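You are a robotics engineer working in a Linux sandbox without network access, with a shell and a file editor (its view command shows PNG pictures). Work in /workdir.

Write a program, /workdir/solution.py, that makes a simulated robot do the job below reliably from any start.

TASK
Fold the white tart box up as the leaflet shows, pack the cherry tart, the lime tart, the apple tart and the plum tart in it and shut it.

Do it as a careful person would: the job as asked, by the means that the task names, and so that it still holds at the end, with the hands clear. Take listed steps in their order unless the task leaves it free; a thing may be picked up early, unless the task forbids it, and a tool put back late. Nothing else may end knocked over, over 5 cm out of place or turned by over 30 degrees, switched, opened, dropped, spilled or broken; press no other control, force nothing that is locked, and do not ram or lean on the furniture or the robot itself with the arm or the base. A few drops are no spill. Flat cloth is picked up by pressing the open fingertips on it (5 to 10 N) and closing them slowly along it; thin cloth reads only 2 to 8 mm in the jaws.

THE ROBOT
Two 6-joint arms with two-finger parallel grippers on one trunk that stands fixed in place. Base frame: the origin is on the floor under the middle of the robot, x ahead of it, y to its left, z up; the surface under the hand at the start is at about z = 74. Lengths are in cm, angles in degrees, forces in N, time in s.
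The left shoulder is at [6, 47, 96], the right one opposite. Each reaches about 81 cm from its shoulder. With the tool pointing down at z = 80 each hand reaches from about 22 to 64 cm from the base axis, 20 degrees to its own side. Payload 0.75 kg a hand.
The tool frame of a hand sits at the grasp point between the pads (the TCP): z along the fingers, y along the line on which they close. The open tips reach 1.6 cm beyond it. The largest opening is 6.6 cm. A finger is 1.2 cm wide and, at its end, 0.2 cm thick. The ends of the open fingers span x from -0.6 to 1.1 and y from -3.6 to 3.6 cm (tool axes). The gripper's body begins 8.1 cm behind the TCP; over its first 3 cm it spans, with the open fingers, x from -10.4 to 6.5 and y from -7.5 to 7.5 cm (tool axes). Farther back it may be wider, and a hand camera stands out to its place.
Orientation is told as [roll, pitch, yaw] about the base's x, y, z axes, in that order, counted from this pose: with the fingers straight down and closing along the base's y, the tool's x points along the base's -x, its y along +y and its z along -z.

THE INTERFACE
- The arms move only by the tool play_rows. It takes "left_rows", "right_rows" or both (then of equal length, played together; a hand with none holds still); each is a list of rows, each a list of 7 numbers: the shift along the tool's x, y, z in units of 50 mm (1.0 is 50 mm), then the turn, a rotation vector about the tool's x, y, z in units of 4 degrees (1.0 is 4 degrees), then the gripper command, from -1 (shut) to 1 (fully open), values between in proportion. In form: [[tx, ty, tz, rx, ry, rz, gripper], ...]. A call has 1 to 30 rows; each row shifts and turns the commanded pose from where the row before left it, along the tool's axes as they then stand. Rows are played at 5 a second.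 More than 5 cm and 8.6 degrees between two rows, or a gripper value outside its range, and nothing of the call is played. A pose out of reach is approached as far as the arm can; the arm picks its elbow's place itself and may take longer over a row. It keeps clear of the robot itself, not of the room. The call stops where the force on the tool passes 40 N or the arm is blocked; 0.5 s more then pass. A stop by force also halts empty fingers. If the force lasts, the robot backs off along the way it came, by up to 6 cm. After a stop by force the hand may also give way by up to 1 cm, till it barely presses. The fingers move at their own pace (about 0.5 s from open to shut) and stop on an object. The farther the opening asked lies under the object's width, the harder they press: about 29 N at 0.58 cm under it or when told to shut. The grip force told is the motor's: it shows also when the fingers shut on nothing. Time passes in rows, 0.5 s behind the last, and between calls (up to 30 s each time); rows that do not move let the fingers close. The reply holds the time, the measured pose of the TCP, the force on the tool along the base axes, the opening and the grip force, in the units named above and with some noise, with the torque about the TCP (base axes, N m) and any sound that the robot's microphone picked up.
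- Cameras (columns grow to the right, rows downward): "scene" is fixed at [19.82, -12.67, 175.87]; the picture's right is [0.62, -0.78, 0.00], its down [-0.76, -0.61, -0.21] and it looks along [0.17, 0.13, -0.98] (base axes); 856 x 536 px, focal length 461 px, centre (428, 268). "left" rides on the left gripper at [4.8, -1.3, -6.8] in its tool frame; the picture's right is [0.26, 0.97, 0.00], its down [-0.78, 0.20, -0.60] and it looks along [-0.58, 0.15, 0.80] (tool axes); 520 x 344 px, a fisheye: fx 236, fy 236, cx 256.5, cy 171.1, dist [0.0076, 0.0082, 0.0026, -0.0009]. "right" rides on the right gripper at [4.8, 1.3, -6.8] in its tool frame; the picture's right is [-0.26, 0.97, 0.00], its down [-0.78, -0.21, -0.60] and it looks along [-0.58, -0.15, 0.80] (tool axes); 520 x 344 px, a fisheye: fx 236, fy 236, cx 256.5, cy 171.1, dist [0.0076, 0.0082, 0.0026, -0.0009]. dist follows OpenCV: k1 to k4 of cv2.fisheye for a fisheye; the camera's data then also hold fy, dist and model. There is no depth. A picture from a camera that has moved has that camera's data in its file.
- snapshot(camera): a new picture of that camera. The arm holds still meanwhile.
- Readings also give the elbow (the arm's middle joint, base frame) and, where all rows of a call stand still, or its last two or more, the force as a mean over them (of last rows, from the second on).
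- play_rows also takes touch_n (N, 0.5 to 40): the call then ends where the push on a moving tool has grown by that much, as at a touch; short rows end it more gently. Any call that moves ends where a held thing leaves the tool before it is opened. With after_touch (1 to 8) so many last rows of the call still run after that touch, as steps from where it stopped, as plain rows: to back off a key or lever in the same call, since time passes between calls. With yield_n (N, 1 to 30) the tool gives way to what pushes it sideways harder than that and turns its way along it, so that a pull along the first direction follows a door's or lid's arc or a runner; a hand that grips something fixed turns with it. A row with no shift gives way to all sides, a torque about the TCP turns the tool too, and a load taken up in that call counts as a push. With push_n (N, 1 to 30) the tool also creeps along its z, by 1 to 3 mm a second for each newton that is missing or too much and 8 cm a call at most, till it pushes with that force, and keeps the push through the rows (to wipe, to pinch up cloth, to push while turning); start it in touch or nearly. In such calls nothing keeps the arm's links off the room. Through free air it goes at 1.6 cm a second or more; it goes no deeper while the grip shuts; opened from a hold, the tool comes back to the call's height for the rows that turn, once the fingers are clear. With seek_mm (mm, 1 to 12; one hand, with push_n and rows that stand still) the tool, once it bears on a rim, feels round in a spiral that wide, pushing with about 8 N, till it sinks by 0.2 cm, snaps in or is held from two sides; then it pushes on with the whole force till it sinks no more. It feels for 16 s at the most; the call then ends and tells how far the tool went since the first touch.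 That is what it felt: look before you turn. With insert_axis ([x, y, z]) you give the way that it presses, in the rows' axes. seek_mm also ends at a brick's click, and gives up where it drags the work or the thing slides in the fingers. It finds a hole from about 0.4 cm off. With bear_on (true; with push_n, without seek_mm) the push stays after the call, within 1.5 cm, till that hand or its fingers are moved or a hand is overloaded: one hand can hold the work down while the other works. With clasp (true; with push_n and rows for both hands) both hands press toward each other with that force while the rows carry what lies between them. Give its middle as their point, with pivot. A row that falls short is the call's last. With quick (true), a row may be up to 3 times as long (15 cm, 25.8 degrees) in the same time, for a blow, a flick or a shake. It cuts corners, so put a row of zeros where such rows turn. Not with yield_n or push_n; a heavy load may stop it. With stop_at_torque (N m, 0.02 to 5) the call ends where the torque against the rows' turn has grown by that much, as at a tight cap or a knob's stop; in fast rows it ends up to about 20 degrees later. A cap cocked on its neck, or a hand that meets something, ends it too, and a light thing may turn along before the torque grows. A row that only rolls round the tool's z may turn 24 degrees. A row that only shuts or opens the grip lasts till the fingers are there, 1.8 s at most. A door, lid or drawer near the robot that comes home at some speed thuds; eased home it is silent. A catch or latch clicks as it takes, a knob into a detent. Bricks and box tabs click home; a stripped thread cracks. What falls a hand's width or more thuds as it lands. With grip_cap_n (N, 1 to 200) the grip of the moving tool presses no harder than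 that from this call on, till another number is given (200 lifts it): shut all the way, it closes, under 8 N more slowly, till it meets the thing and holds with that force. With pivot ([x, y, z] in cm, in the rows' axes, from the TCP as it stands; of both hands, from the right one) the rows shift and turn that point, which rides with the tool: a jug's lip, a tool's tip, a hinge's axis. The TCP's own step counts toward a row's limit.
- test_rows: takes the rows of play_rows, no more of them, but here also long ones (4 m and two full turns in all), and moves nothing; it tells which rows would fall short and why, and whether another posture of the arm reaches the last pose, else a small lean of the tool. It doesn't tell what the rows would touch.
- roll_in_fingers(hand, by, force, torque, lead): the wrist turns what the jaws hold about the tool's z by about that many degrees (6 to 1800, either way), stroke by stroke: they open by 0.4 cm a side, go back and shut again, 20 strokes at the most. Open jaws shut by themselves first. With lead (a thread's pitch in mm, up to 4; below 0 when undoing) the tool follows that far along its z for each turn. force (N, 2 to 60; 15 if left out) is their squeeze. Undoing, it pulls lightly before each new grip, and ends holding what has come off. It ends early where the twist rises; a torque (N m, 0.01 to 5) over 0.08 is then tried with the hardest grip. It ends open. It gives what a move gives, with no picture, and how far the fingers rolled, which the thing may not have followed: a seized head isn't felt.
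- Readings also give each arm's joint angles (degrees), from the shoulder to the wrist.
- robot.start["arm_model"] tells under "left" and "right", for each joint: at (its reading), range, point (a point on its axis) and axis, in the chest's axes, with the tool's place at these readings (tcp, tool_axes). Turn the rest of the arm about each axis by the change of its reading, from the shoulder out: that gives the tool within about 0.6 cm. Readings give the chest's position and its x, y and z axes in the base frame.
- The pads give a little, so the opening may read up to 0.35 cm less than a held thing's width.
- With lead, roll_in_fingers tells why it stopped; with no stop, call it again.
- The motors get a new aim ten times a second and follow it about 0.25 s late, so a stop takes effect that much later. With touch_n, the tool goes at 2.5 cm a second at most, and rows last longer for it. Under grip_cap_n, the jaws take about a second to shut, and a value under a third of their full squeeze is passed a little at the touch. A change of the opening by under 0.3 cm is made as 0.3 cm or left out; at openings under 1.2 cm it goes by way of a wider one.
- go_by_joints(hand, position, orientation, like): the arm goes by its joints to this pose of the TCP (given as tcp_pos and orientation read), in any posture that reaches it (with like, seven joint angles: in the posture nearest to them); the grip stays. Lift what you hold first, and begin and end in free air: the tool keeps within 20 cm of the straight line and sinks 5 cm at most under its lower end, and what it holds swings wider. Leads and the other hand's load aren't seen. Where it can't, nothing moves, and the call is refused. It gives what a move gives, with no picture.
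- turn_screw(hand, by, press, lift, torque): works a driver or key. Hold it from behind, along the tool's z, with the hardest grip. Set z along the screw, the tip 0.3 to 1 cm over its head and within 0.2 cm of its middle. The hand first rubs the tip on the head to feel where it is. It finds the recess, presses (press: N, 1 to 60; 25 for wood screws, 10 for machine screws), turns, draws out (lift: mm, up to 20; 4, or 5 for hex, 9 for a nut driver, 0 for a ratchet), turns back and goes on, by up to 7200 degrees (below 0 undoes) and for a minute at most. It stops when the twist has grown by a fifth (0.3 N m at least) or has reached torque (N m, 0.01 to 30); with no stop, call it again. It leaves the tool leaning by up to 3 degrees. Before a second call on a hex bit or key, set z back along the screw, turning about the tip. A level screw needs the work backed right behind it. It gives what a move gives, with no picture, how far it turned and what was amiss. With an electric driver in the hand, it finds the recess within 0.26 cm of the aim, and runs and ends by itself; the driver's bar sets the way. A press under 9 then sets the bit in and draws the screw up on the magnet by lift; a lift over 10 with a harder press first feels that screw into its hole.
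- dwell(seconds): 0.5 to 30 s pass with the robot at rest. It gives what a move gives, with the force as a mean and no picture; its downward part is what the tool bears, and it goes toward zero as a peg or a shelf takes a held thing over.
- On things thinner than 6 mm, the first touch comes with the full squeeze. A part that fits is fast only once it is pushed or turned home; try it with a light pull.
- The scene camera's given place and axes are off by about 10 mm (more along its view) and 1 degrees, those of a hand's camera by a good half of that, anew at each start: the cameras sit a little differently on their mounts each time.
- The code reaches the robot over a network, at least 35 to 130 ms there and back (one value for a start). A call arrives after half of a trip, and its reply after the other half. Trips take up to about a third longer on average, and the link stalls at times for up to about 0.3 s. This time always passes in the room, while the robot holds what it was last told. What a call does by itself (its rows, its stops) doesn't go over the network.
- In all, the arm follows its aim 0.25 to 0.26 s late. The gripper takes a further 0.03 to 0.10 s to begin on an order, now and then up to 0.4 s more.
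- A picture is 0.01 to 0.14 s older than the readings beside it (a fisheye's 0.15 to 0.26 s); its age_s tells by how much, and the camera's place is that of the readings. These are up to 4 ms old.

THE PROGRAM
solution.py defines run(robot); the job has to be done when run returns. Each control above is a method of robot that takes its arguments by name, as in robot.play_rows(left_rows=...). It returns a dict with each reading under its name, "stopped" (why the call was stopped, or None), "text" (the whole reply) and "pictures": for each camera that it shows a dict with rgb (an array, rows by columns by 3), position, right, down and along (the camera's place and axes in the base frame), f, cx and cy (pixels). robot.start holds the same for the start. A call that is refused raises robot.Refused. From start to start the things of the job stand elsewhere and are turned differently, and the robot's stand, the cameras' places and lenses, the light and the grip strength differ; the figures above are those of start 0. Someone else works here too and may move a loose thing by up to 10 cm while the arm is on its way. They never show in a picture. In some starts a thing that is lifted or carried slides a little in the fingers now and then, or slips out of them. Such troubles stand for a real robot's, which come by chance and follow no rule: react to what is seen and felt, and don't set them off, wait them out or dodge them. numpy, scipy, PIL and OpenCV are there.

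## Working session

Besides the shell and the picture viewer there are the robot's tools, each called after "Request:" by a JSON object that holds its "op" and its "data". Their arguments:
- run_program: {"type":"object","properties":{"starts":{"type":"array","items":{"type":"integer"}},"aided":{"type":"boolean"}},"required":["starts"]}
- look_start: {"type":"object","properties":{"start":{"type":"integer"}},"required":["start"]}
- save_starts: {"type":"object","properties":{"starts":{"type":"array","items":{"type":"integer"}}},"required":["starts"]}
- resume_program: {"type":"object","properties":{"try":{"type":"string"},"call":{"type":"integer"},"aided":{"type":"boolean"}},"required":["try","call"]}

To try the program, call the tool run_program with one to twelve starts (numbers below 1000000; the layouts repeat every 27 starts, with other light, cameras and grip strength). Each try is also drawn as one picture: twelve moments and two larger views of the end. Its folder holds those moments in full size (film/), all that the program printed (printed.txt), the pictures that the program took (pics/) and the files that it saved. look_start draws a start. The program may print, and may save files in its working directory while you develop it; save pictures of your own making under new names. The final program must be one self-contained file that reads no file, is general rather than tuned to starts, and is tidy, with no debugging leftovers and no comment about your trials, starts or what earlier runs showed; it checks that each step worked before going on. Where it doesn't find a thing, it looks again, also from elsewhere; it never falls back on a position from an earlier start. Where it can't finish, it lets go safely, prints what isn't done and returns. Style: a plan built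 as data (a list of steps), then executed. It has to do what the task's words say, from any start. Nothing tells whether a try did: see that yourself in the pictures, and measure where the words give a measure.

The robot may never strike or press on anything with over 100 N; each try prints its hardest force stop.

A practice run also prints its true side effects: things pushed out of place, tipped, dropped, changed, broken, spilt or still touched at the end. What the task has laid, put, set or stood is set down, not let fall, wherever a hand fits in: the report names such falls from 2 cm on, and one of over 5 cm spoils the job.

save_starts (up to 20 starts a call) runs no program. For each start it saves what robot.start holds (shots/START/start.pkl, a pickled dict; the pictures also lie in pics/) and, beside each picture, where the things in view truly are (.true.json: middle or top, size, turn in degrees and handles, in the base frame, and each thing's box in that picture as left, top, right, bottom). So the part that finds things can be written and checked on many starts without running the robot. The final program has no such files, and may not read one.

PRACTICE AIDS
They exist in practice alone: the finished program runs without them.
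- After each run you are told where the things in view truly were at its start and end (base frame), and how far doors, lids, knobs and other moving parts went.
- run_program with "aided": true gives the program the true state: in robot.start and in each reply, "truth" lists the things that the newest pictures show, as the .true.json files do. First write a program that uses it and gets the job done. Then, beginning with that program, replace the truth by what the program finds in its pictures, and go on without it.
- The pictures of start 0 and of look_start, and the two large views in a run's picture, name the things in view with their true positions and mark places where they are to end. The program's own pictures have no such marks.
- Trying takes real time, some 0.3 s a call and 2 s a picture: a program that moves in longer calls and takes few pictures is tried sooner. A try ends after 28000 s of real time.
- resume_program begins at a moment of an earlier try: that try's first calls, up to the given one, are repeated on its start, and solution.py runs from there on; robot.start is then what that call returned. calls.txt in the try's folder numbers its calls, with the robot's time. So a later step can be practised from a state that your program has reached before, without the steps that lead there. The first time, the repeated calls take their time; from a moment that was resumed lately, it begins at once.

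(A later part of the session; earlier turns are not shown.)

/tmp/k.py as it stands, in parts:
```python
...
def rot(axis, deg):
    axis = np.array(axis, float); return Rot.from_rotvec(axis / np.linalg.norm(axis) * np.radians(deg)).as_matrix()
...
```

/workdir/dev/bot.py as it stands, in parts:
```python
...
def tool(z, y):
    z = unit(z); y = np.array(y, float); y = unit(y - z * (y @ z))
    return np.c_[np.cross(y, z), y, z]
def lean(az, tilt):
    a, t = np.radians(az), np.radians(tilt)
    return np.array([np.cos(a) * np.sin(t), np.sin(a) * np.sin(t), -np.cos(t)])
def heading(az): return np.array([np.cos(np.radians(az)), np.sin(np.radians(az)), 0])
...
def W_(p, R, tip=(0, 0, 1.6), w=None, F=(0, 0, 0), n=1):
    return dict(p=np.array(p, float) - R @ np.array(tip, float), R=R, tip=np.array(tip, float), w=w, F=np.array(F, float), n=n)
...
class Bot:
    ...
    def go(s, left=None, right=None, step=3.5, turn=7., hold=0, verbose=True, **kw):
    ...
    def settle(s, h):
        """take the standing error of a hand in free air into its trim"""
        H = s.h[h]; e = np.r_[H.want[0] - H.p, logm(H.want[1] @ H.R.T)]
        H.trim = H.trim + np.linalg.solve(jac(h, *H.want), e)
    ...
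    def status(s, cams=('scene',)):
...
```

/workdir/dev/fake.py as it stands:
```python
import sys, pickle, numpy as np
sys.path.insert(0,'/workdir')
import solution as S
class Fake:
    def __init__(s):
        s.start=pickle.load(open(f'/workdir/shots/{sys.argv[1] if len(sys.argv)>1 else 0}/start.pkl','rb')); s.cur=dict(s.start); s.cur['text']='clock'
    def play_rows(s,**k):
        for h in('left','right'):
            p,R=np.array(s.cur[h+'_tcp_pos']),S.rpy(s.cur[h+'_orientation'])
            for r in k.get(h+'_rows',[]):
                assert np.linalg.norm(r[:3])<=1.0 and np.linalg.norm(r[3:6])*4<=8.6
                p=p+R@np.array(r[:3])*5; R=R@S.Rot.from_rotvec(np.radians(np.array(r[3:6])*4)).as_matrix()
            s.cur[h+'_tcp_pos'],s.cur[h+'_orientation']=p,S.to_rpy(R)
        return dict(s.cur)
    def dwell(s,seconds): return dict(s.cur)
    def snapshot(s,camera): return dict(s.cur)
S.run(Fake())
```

```bash
cd /workdir; ls; ls dev; cat dev/base.py dev/kin.py dev/bot.py; cat dev/mk.sh; cat dev/e10.py
```

```text
dev
pics
runs
shots
solution.py
start0
avg.png
base.py
bot.py
bot0.py
e1.py
e10.py
e2.py
e3.py
e4.py
e5.py
e6.py
e7.py
e8.py
e9.py
fake.py
kin.py
log.pkl
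mk.sh
mont.py
ortho.py
state.pkl
import json, pickle, time
import numpy as np, cv2
from scipy.spatial.transform import Rotation as Rot
np.set_printoptions(precision=2, suppress=True, linewidth=200)
R0 = np.diag([-1., 1., -1.])
def rpy(o): return Rot.from_euler('xyz', o, degrees=True).as_matrix() @ R0
def to_rpy(R): return Rot.from_matrix(R @ R0).as_euler('xyz', degrees=True)
def rot(axis, deg):
    axis = np.array(axis, float); return Rot.from_rotvec(axis / np.linalg.norm(axis) * np.radians(deg)).as_matrix()
def project(pic, P):
    P = np.atleast_2d(np.array(P, float)) - pic['position']
    x, y, z = P @ pic['right'], P @ pic['down'], P @ pic['along']
    if pic.get('model') == 'fisheye':
        r = np.hypot(x, y) + 1e-12; th = np.arctan2(r, z); k = pic['dist']
        d = th * (1 + k[0]*th**2 + k[1]*th**4 + k[2]*th**6 + k[3]*th**8)
        return np.c_[pic['cx'] + pic['f'] * d * x / r, pic['cy'] + pic['fy'] * d * y / r]
    return np.c_[pic['cx'] + pic['f'] * x / z, pic['cy'] + pic['f'] * y / z]
def rays(pic, uv):
    uv = np.atleast_2d(np.array(uv, float))
    x = (uv[:, 0] - pic['cx']) / pic['f']; y = (uv[:, 1] - pic['cy']) / pic.get('fy', pic['f'])
    z = np.ones(len(x))
    if pic.get('model') == 'fisheye':
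        d = np.hypot(x, y) + 1e-12; th = d.copy(); k = pic['dist']
        for _ in range(8): th = d / (1 + k[0]*th**2 + k[1]*th**4 + k[2]*th**6 + k[3]*th**8)
        x, y, z = x / d * np.sin(th), y / d * np.sin(th), np.cos(th)
    return np.outer(x, pic['right']) + np.outer(y, pic['down']) + np.outer(z, pic['along'])
def on_plane(pic, uv, z):
    r = rays(pic, uv); t = (z - pic['position'][2]) / r[:, 2]
    return np.array(pic['position']) + r * t[:, None]
UP, FORE, HAND = 30.59, 30.0, 19.97
def ik(h, p, R):
    """joint angles (deg) as the robot reads them; None when out of reach"""
    sg = 1 if h == 'left' else -1
    w = np.array(p) - HAND * R[:, 2] - [6, 47 * sg, 96]
    az = np.arctan2(w[1], w[0]); r = np.hypot(w[0], w[1]); d = np.linalg.norm(w)
    if d > UP + FORE: return None
    a = np.arctan2(r, w[2]) - np.arccos((UP**2 + d*d - FORE**2) / (2*UP*d))
    f = a + np.pi - np.arccos((UP**2 + FORE**2 - d*d) / (2*UP*FORE))
    F = rot([0,0,1], np.degrees(az)) @ rot([0,1,0], np.degrees(f))
    M = F.T @ R
    j4, j5, j6 = Rot.from_matrix(M).as_euler('ZYZ', degrees=True)
    j2 = np.degrees(a) - 11.3
    return np.array([-sg * np.degrees(az), j2, np.degrees(f) - j2, -sg * j4, j5, -sg * -j6 * -1]), d
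def jac(h, p, R):
    """6x6 Jacobian (cm, rad) for the joints as they are read"""
    sg = 1 if h == 'left' else -1
    q = ik(h, p, R)[0]; S = np.array([6, 47 * sg, 96.]); Z = np.array([0, 0, 1.])
    A = rot(Z, -sg * q[0]); n = A @ [0, 1, 0]
    E = S + UP * (A @ rot([0,1,0], q[1] + 11.3) @ Z); F = A @ rot([0,1,0], q[1] + q[2]); Wp = E + FORE * (F @ Z)
    ax = [-sg * Z, n, n, -sg * (F @ Z), F @ rot(Z, -sg * q[3]) @ [0, 1, 0], -sg * R[:, 2]]
    pt = [S, S, E, Wp, Wp, Wp]
    return np.array([np.r_[np.cross(a, p - o), a] for a, o in zip(ax, pt)]).T
STIFF = np.radians(1) / np.array([1.2, 4.3, 3.2, .45, 1.2, .3]) / 100   # rad per N cm
BAND = np.radians([.24, .52, .38, .15, .1, .25])
def unit(v): v = np.array(v, float); return v / np.linalg.norm(v)
def tool(z, y):
    z = unit(z); y = np.array(y, float); y = unit(y - z * (y @ z))
    return np.c_[np.cross(y, z), y, z]
def lean(az, tilt):
    a, t = np.radians(az), np.radians(tilt)
    return np.array([np.cos(a) * np.sin(t), np.sin(a) * np.sin(t), -np.cos(t)])
def heading(az): return np.array([np.cos(np.radians(az)), np.sin(np.radians(az)), 0])
def expm(v): return Rot.from_rotvec(v).as_matrix()
def logm(R): return Rot.from_matrix(R).as_rotvec()
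def W_(p, R, tip=(0, 0, 1.6), w=None, F=(0, 0, 0), n=1):
    return dict(p=np.array(p, float) - R @ np.array(tip, float), R=R, tip=np.array(tip, float), w=w, F=np.array(F, float), n=n)
class Hand:
    def __init__(s, name, L):
        s.name = name; s.width = L[name + '_width']; s.trim = np.zeros(6); s.slack = np.zeros(6); s.sync(L)
    def sync(s, L):
        s.read(L); s.aim = s.want = (s.p, s.R); s.F = np.zeros(3)
    def read(s, L): s.p, s.R = np.array(L[s.name + '_tcp_pos'], float), rpy(L[s.name + '_orientation'])
    def rows(s, way, step, turn):
        out = []
        for w in way:
            p0, R0_ = s.want; F0 = s.F; tip = w['tip']
            t0, t1 = p0 + R0_ @ tip, w['p'] + w['R'] @ tip
            rv = logm(R0_.T @ w['R'])
            n = max(w['n'], int(np.ceil(np.linalg.norm(t1 - t0) / step)), int(np.ceil(np.degrees(np.linalg.norm(rv)) / turn)))
            if w['w'] is not None: s.width = w['w']
            q0 = ik(s.name, p0, R0_)
            for i in range(1, n + 1):
                R = R0_ @ expm(rv * i / n); p = t0 + (t1 - t0) * i / n - R @ tip; F = F0 + (w['F'] - F0) * i / n
                q = ik(s.name, p, R)
                if q is None or q[1] > 60. or q[0][1] > 69 or q[0][4] > 124 or abs(q[0][5]) > 172 or q[0][4] < 8: print('   !!REACH', s.name, p, q)
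                if q0 is not None: s.slack = np.clip(s.slack + (q[0] - q0[0]) / .12, -1, 1)
                q0 = q
                J = jac(s.name, p, R)
                d = J @ (STIFF * (J.T @ np.r_[F, np.cross(R @ tip, F)]) + BAND * s.slack + s.trim)
                ap, aR = p + d[:3], expm(d[3:]) @ R
                dp, dr = s.aim[1].T @ (ap - s.aim[0]), np.degrees(logm(s.aim[1].T @ aR))
                k = max(1, np.linalg.norm(dp) / 4.95, np.linalg.norm(dr) / 8.5); dp, dr = dp / k, dr / k
                out.append([*(dp / 5), *(dr / 4), float(np.clip(s.width / 3.3 - 1, -1, 1))])
                s.aim = (s.aim[0] + s.aim[1] @ dp, s.aim[1] @ expm(np.radians(dr)))
            s.want = (w['p'], w['R']); s.F = w['F']; s.tip = tip
        return out
class Bot:
    def __init__(s, robot, state=None):
        s.r = robot; s.last = robot.start; s.n = 0; s.saved = {}
        s.h = {h: Hand(h, s.last) for h in ('left', 'right')}
        if state:
            s.n = state[1]
            for h, d in pickle.load(open(f'/workdir/runs/{state[0]}/state.pkl', 'rb'))[state[1]].items(): s.h[h].__dict__.update(d)
    def save(s):
        s.saved[s.n] = {h: dict(s.h[h].__dict__) for h in s.h}; pickle.dump(s.saved, open('state.pkl', 'wb'))
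    def go(s, left=None, right=None, step=3.5, turn=7., hold=0, verbose=True, **kw):
        plans = {h: s.h[h].rows(w, step, turn) for h, w in (('left', left), ('right', right)) if w}
        n = max(len(p) for p in plans.values()) + hold
        for p in plans.values(): p.extend([[0] * 6 + [p[-1][6]]] * (n - len(p)))
        for i in range(0, n, 30):
            s.last = s.r.play_rows(**{h + '_rows': [[float(v) for v in r] for r in p[i:i + 30]] for h, p in plans.items()}, **kw)
            s.n += 1
            extra = [l for l in s.last['text'].split('\n') if not l.startswith(('clock', 'left_', 'right_', 'chest', 'left joints', 'right joints', 'stops so'))]
            if extra: print('   !!', extra)
            if s.last['stopped']: break
        for h in s.h: s.h[h].read(s.last)
        for h in plans:
            if verbose: s.show(h)
            if s.last['stopped']: s.h[h].sync(s.last)
        s.save()
        return s.last
    def settle(s, h):
        """take the standing error of a hand in free air into its trim"""
        H = s.h[h]; e = np.r_[H.want[0] - H.p, logm(H.want[1] @ H.R.T)]
        H.trim = H.trim + np.linalg.solve(jac(h, *H.want), e)
    frame = (np.zeros(3), np.eye(3))
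    def show(s, h):
        L = s.last; H = s.h[h]; c, B = s.frame
        f = lambda p, R: B.T @ (p + R @ H.tip - c)
        print(f"[{s.n}] t={L['clock']:.1f} {h[0]} want {f(*H.want)} got {f(H.p, H.R)} drot {np.degrees(logm(H.R @ H.want[1].T)).round(1)} F {(B.T @ L[h+'_wrist_force']).round(1)} w {L[h+'_width']} gf {L[h+'_finger_force']}")
    def snap(s, cam):
        r = s.r.snapshot(camera=cam); s.n += 1; s.save()
        s.truth = r.get('truth')
        return r['pictures'][cam]
    def status(s, cams=('scene',)):
        T = {}
        for c in cams:
            s.snap(c)
            for t in s.truth or []: T[t['name']] = t
        b = T.get('white tart box')
        print(f'   [{s.n}] TRUTH', b and (b['centre'], b['yaw'], b['tilt']), {n[15:]: t['now'] for n, t in T.items() if 'now' in t and n.startswith('white') and abs(t['now']) > 0.3})
        return T
#!/bin/bash
cd /workdir/dev; cat base.py kin.py bot.py $1 > ../solution.py; python3 fake.py ${2:-0} | grep '!!'; date
def run(robot):
    b = Bot(robot, ('013_start0', 4))
    c = np.array([47.6, 12.5, 74.]); B = rot([0,0,1], 4)
    W = lambda u, v, z=0: c + B @ np.array([u, v, z])
    Rr = tool(lean(70, 40), heading(160)); tr = [.6, 0, 1.6]
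    b.go(right=[W_(W(-10, -5, 1.2), Rr, tr, F=[-3, 0, -8], n=1), W_(W(-12.3, -5, 1.2), Rr, tr, F=[-3, 0, -8], n=4), W_(W(-12, -5, 1.2), Rr, tr, F=[0, 0, -14], n=2)], hold=1)
    T = b.status(('scene',)); t = T['white tart box']
    c = np.r_[t['centre'][:2], 74.]; B = rot([0, 0, 1], t['yaw'] + 180); b.frame = (c, B)
    Rl = tool(lean(t['yaw'] + 180, 45), B @ [1, 0, 0]); tl = [0, -3.3, 1.6]
    L = lambda u, z, F=(0, 0, 0), n=1: W_(W(u, 4, z), Rl, tl, 6.6, B @ F, n)
    b.go(left=[L(-15.5, 5), L(-15.5, -1.2), L(-12.3, -1.0, n=3)], hold=1); b.status(('left',))
    def arc(a, r=4., n=2):
        ca, sa = np.cos(np.radians(a)), np.sin(np.radians(a))
        return L(-8.15 - r * ca, r * sa, n=n)
    b.go(left=[arc(10), arc(20)], hold=1); b.status(('left',))
    b.go(left=[L(-15, 0, n=3)], hold=1); b.status(('left',))
    b.go(left=[L(-14.5, -1), L(-12.3, -1.0, n=2), arc(15), arc(30), arc(45)], hold=1); b.status(('left',))
    b.go(left=[L(-15, 1, n=3)], hold=1); b.status(('left',))
```

View /workdir/start0/pics/000_scene.png

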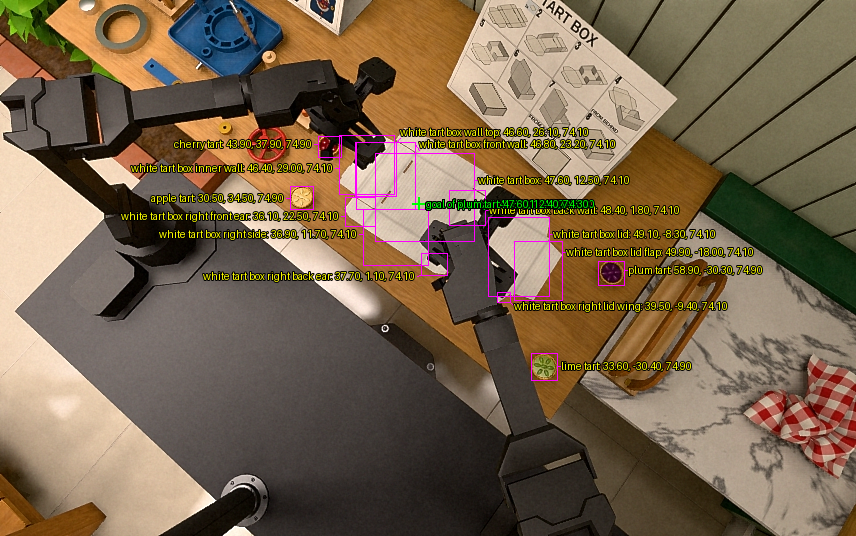

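```bash
cd /workdir; python3 - <<'E'
import json
d=json.load(open('shots/0/pics/000_scene.true.json')) if __import__('os').path.exists('shots/0/pics/000_scene.true.json') else None
import glob
print(glob.glob('shots/0/**/*',recursive=True))
f=[x for x in glob.glob('shots/0/**/*.true.json',recursive=True) if 'scene' in x][0]
d=json.load(open(f))
for t in (d if isinstance(d,list) else d.get('things',d)): print(t)
E
ls runs; cat runs/014_start0/printed.txt; ls pics | head -50
```

```text
['shots/0/start.pkl', 'shots/0/pics', 'shots/0/pics/000_scene.png', 'shots/0/pics/000_left.json', 'shots/0/pics/000_left.png', 'shots/0/pics/000_scene.json', 'shots/0/pics/000_scene.true.json', 'shots/0/pics/000_right.true.json', 'shots/0/pics/000_right.png', 'shots/0/pics/000_left.true.json', 'shots/0/pics/000_right.json']
{'name': 'white tart box', 'centre': [47.6, 12.5, 74.1], 'size': [16.3, 16.3, 0.3], 'yaw': -176.0, 'tilt': 0, 'foot_top_z': [74.0, 74.3], 'box': [375, 153, 474, 241]}
{'name': 'cherry tart', 'centre': [43.9, 37.9, 74.9], 'size': [5.3, 5.3, 1.8], 'yaw': -152.0, 'tilt': 0, 'foot_top_z': [74.0, 75.8], 'box': [318, 136, 341, 157]}
{'name': 'white tart box inside', 'top': [47.6, 12.4, 74.3], 'size': [13.6, 12.6], 'yaw': -176.0}
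{'name': 'lime tart', 'centre': [33.6, -30.4, 74.9], 'size': [5.3, 5.3, 1.8], 'yaw': -63.0, 'tilt': 0, 'foot_top_z': [74.0, 75.8], 'box': [531, 353, 557, 380]}
{'name': 'apple tart', 'centre': [30.5, 34.5, 74.9], 'size': [5.3, 5.3, 1.8], 'yaw': -79.0, 'tilt': 0, 'foot_top_z': [74.0, 75.8], 'box': [290, 186, 313, 209]}
{'name': 'plum tart', 'centre': [58.9, -30.3, 74.9], 'size': [5.3, 5.3, 1.8], 'yaw': -46.0, 'tilt': 0, 'foot_top_z': [74.0, 75.8], 'box': [598, 261, 624, 285]}
{'name': 'white tart box right lid wing', 'centre': [39.5, -9.4, 74.1], 'handles': [[38.1, -10.7, 74.1]], 'moves': 'turns', 'axis': [-0.07, 1.0, 0.0], 'pivot': [41.5, -8.9, 74.1], 'now': 0.0, 'shut_open': [90.0, 0.0], 'box': [497, 292, 510, 302]}
{'name': 'white tart box right front ear', 'centre': [36.1, 22.5, 74.1], 'handles': [[36.4, 24.8, 74.1]], 'moves': 'turns', 'axis': [1.0, 0.07, 0.0], 'pivot': [36.3, 19.5, 74.1], 'now': -0.0, 'shut_open': [90.0, 0.0], 'box': [345, 197, 375, 226]}
{'name': 'white tart box front wall', 'centre': [46.8, 23.2, 74.1], 'moves': 'turns', 'axis': [1.0, 0.07, 0.0], 'pivot': [47.0, 20.7, 74.1], 'now': -0.0, 'shut_open': [90.0, 0.0], 'box': [356, 142, 415, 209]}
{'name': 'white tart box wall top', 'centre': [46.6, 26.1, 74.1], 'moves': 'turns', 'axis': [1.0, 0.07, 0.0], 'pivot': [46.6, 25.8, 74.1], 'now': -0.0, 'shut_open': [90.0, 0.0], 'box': [355, 142, 396, 196]}
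{'name': 'white tart box right back ear', 'centre': [37.7, 1.1, 74.1], 'handles': [[38.3, -1.1, 74.1]], 'moves': 'turns', 'axis': [-1.0, -0.07, 0.0], 'pivot': [37.4, 3.9, 74.1], 'now': 0.0, 'shut_open': [90.0, 0.0], 'box': [421, 253, 447, 275]}
{'name': 'white tart box inner wall', 'centre': [46.4, 29.0, 74.1], 'handles': [[46.2, 30.7, 74.1]], 'moves': 'turns', 'axis': [1.0, 0.07, 0.0], 'pivot': [46.5, 26.4, 74.1], 'now': -0.0, 'shut_open': [90.0, 0.0], 'box': [339, 135, 394, 194]}
{'name': 'white tart box right side', 'centre': [36.9, 11.7, 74.1], 'moves': 'turns', 'axis': [-0.07, 1.0, 0.0], 'pivot': [39.5, 11.9, 74.1], 'now': -0.0, 'shut_open': [90.0, 0.0], 'box': [363, 209, 428, 265]}
{'name': 'white tart box lid', 'centre': [49.1, -8.3, 74.1], 'moves': 'turns', 'axis': [-1.0, -0.07, 0.0], 'pivot': [48.6, -0.7, 74.1], 'now': 0.0, 'shut_open': [90.0, 0.0], 'box': [488, 217, 549, 296]}
{'name': 'white tart box back wall', 'centre': [48.4, 1.8, 74.1], 'moves': 'turns', 'axis': [-1.0, -0.07, 0.0], 'pivot': [48.2, 4.4, 74.1], 'now': -0.0, 'shut_open': [90.0, 0.0], 'box': [449, 190, 485, 225]}
{'name': 'white tart box lid flap', 'centre': [49.9, -18.0, 74.1], 'handles': [[50.0, -19.4, 74.1]], 'moves': 'turns', 'axis': [-1.0, -0.07, 0.0], 'pivot': [49.7, -15.9, 74.1], 'now': 0.0, 'shut_open': [90.0, 0.0], 'box': [514, 241, 562, 300]}
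003_start0
004_start0
005_start0
006_start0
007_start0
008_start0
009_start0
010_start1
010_start2
010_start3
010_start4
011_start0
012_start0
013_start0
014_start0
[5] t=13.2 r want [35.98  6.68 75.2 ] got [36.25  6.18 75.21] drot [-0.3  0.  -0.3] F [-2.5 -5.1 17.5] w 6.59 gf 0.0
   [6] TRUTH ([35.7, 11.5, 74.1], -173.0, 0) {}
   !! ["left hand out of reach, approached as far as the arm can: row 2 (row 2: the arm would meet the robot's body; short by 0.3 cm and 4.0 degrees)"]
[7] t=14.2 l want [-12.3   4.   -1. ] got [-14.54   3.71   7.22] drot [-1.9 15.1 -1.7] F [ 2.  -0.2 14.2] w 6.47 gf 0.1
   [8] TRUTH ([35.7, 11.5, 74.1], -173.0, 0) {}
[9] t=15.8 l want [-11.91   4.     1.37] got [-14.36   4.58   7.88] drot [ 0.1 15.9 -1.5] F [-0.5 -0.4 -3.7] w 6.59 gf 0.1
   [10] TRUTH ([35.7, 11.5, 74.1], -173.0, 0) {}
   !! ["left hand out of reach, approached as far as the arm can: row 2 (row 2: the arm would meet the robot's body; short by 1.2 cm and 0.0 degrees)"]
[11] t=16.9 l want [-15.   4.   0.] got [-15.25   4.27   7.89] drot [-0.8 15.5 -1.4] F [ 2.1 -2.8  1.5] w 6.55 gf 0.1
   [12] TRUTH ([35.7, 11.5, 74.1], -173.0, 0) {}
   !! ["left hand out of reach, approached as far as the arm can: row 1 (row 1: the arm would meet the robot's body; short by 1.2 cm and 0.0 degrees)"]
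[13] t=17.6 l want [-10.98   4.     2.83] got [-15.26   4.27   7.89] drot [-0.8 15.5 -1.4] F [ 2.2 -2.8  1.4] w 6.55 gf 0.0
   [14] TRUTH ([35.7, 11.5, 74.1], -173.0, 0) {}
   !! ["left hand out of reach, approached as far as the arm can: row 1 (row 1: the arm would meet the robot's body; short by 2.0 cm and 1.0 degrees)"]
[15] t=18.5 l want [-15.   4.   1.] got [-15.26   4.27   7.89] drot [-0.8 15.4 -1.4] F [ 1.6 -2.7  2.2] w 6.55 gf 0.1
   [16] TRUTH ([35.7, 11.5, 74.1], -173.0, 0) {}
```

```bash
cd /workdir/dev; cat fake.py; cat e8.py; cat mont.py; cat > e11.py <<'E'
import os
def run(robot):
    try: k = int(os.getcwd().split('start')[-1]) // 27 % 4
    except Exception: k = 0
    tilt, pre, shut = [(45, 1.5, 0), (20, 1.5, 0), (45, 2.5, 0), (45, 1.5, 1)][k]
    print('variant', tilt, pre, shut)
    b = Bot(robot)
    c = np.array([47.6, 12.5, 74.]); B = rot([0,0,1], 4); b.frame = (c, B)
    W = lambda u, v, z=0: c + B @ np.array([u, v, z])
    Rr = tool(lean(70, 40), heading(160)); tr = [.6, 0, 1.6]
    Rl = tool(lean(4, tilt), B @ [1, 0, 0]) @ rot([0,0,1], 0); tl = [0, 0 if shut else -3.3, 1.6]; w = 0 if shut else 6.6
    L = lambda u, z, F=(0, 0, 0), n=1: W_(W(u, 0, z), Rl, tl, w, B @ F, n)
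    b.go(right=[W_(W(4, 0, 6), Rr, tr, 0)], left=[L(-16, 5)], hold=1)
    b.settle('left'); b.settle('right')
    b.go(right=[W_(W(4, 0, 1.5), Rr, tr, 0, n=2), W_(W(4, 0, 1.2), Rr, tr, F=[0, 0, -18], n=2)], left=[L(-15.5, .3, n=2), L(-15.5, .1, [0, 0, -4], n=2)], hold=1)
    b.go(left=[L(-13.3 + pre, .1, [0, 0, -4], n=5)], hold=1); b.status(('left',))
    def arc(a, r=5.15 - pre, n=2):
        ca, sa = np.cos(np.radians(a)), np.sin(np.radians(a))
        return L(-8.15 - r * ca, r * sa + .1, n=n)
    b.go(left=[arc(10), arc(20)], hold=1); b.status(('left',))
    b.go(left=[arc(30), arc(40), arc(50)], hold=1); b.status(('left',))
    b.go(left=[L(-8.5, 3, n=4)], hold=1); b.status(('left',))
    b.go(left=[L(-15, 3, n=4)], hold=2); b.status(('left',))
    b.go(left=[L(-8.5, 3, n=4), L(-6, 3, n=3)], hold=1); b.status(('left',))
    b.go(left=[L(-15, 3, n=4)], hold=2); b.status(('left',))
E
./mk.sh e11.py
```

```text
import sys, pickle, numpy as np
sys.path.insert(0,'/workdir')
import solution as S
class Fake:
    def __init__(s):
        s.start=pickle.load(open(f'/workdir/shots/{sys.argv[1] if len(sys.argv)>1 else 0}/start.pkl','rb')); s.cur=dict(s.start); s.cur['text']='clock'
    def play_rows(s,**k):
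        for h in('left','right'):
            p,R=np.array(s.cur[h+'_tcp_pos']),S.rpy(s.cur[h+'_orientation'])
            for r in k.get(h+'_rows',[]):
                assert np.linalg.norm(r[:3])<=1.0 and np.linalg.norm(r[3:6])*4<=8.6
                p=p+R@np.array(r[:3])*5; R=R@S.Rot.from_rotvec(np.radians(np.array(r[3:6])*4)).as_matrix()
            s.cur[h+'_tcp_pos'],s.cur[h+'_orientation']=p,S.to_rpy(R)
        return dict(s.cur)
    def dwell(s,seconds): return dict(s.cur)
    def snapshot(s,camera): return dict(s.cur)
S.run(Fake())
def run(robot):
    b = Bot(robot)
    c = np.array([47.6, 12.5, 74.]); B = rot([0,0,1], 4); b.frame = (c, B)
    W = lambda u, v, z=0: c + B @ np.array([u, v, z])
    Rr = tool(lean(70, 40), heading(160)); tr = [.6, 0, 1.6]
    Rl = tool(lean(4, 20), B @ [1, 0, 0]); tl = [0, -2.2, 1.6]
    L = lambda u, z, F=(0, 0, 0), n=1: W_(W(u, 1, z), Rl, tl, 4.3, B @ F, n)
    b.go(left=[L(-16, 12), L(-15, 2)], right=[W_(W(1, -5, 10), Rr, tr, 6.6), W_(W(1, -5, 3), Rr, tr)], hold=1)
    b.settle('left'); b.settle('right')
    b.go(left=[L(-15, .15, n=4)], right=[W_(W(1, -5, 1.5), Rr, tr, n=3), W_(W(1, -5, 1.5), Rr, tr, F=[0, 0, -16], n=3)], hold=1)
    b.go(left=[L(-13.1, .1, (0, 0, -1), 4), L(-12.9, .1, (10, 0, -1), 3)], hold=1)
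    b.status(('left',))
    def arc(a, f=10, n=2):
        ca, sa = np.cos(np.radians(a)), np.sin(np.radians(a))
        return L(-7.75 - 5.15 * ca, .1 + 5.15 * sa, (f * ca + 1.5 * sa, 0, -f * sa + 1.5 * ca), n)
    for aa in [(5, 10), (20, 30), (45, 60), (75, 90)]:
        b.go(left=[arc(a) for a in aa], hold=1); b.status(('left',))
    b.go(left=[arc(90, 0), L(-8, 9, n=3)], hold=1); b.status(('left',))
    robot.dwell(seconds=3); b.n += 1; b.status(('scene',))
import sys, glob
from PIL import Image, ImageDraw
# usage: mont.py run cols width [crop=l,t,r,b] patterns...
run, cols, w = sys.argv[1], int(sys.argv[2]), int(sys.argv[3])
run = sorted(glob.glob(f'/workdir/runs/{run}*'))[-1]
crop = None; fs = []
for a in sys.argv[4:]:
    if a.startswith('crop='): crop = tuple(map(int, a[5:].split(','))) if a[5:] else None
    else: fs += [(f, crop) for f in sorted(glob.glob(f'{run}/pics/{a}.png') or glob.glob(f'{run}/{a}.png'))]
ims = []
for f, c in fs:
    im = Image.open(f).convert('RGB')
    if c: im = im.crop(c)
    im = im.resize((w, int(im.height * w / im.width)), Image.LANCZOS)
    ImageDraw.Draw(im).text((3, 3), f.split('/')[-1], fill=(0, 255, 255)); ims.append(im)
h = max(i.height for i in ims); rows = -(-len(ims) // cols)
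M = Image.new('RGB', (cols * w, rows * h))
for k, im in enumerate(ims): M.paste(im, ((k % cols) * w, (k // cols) * h))
M.save('/tmp/m.png'); print(M.size, len(ims))
   !!REACH right [49.94 10.63 83.08] None
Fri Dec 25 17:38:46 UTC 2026Traceback (most recent call last):
  File "/workdir/dev/fake.py", line 17, in <module>
    S.run(Fake())
    ~~~~~^^^^^^^^
  File "/workdir/solution.py", line 155, in run
    b.go(right=[W_(W(4, 0, 6), Rr, tr, 0)], left=[L(-16, 5)], hold=1)
    ~~~~^^^^^^^^^^^^^^^^^^^^^^^^^^^^^^^^^^^^^^^^^^^^^^^^^^^^^^^^^^^^^
  File "/workdir/solution.py", line 107, in go
    plans = {h: s.h[h].rows(w, step, turn) for h, w in (('left', left), ('right', right)) if w}
                ~~~~~~~~~~~^^^^^^^^^^^^^^^
  File "/workdir/solution.py", line 86, in rows
    if q0 is not None: s.slack = np.clip(s.slack + (q[0] - q0[0]) / .12, -1, 1)
                                                    ~^^^
TypeError: 'NoneType' object is not subscriptable
```

```bash
cd /workdir/dev; sed -i 's/W(4, 0, /W(1, -5, /g; s/W(u, 0, z)/W(u, -5, z)/' e11.py; ./mk.sh e11.py
```

```text
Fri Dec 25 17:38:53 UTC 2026
```

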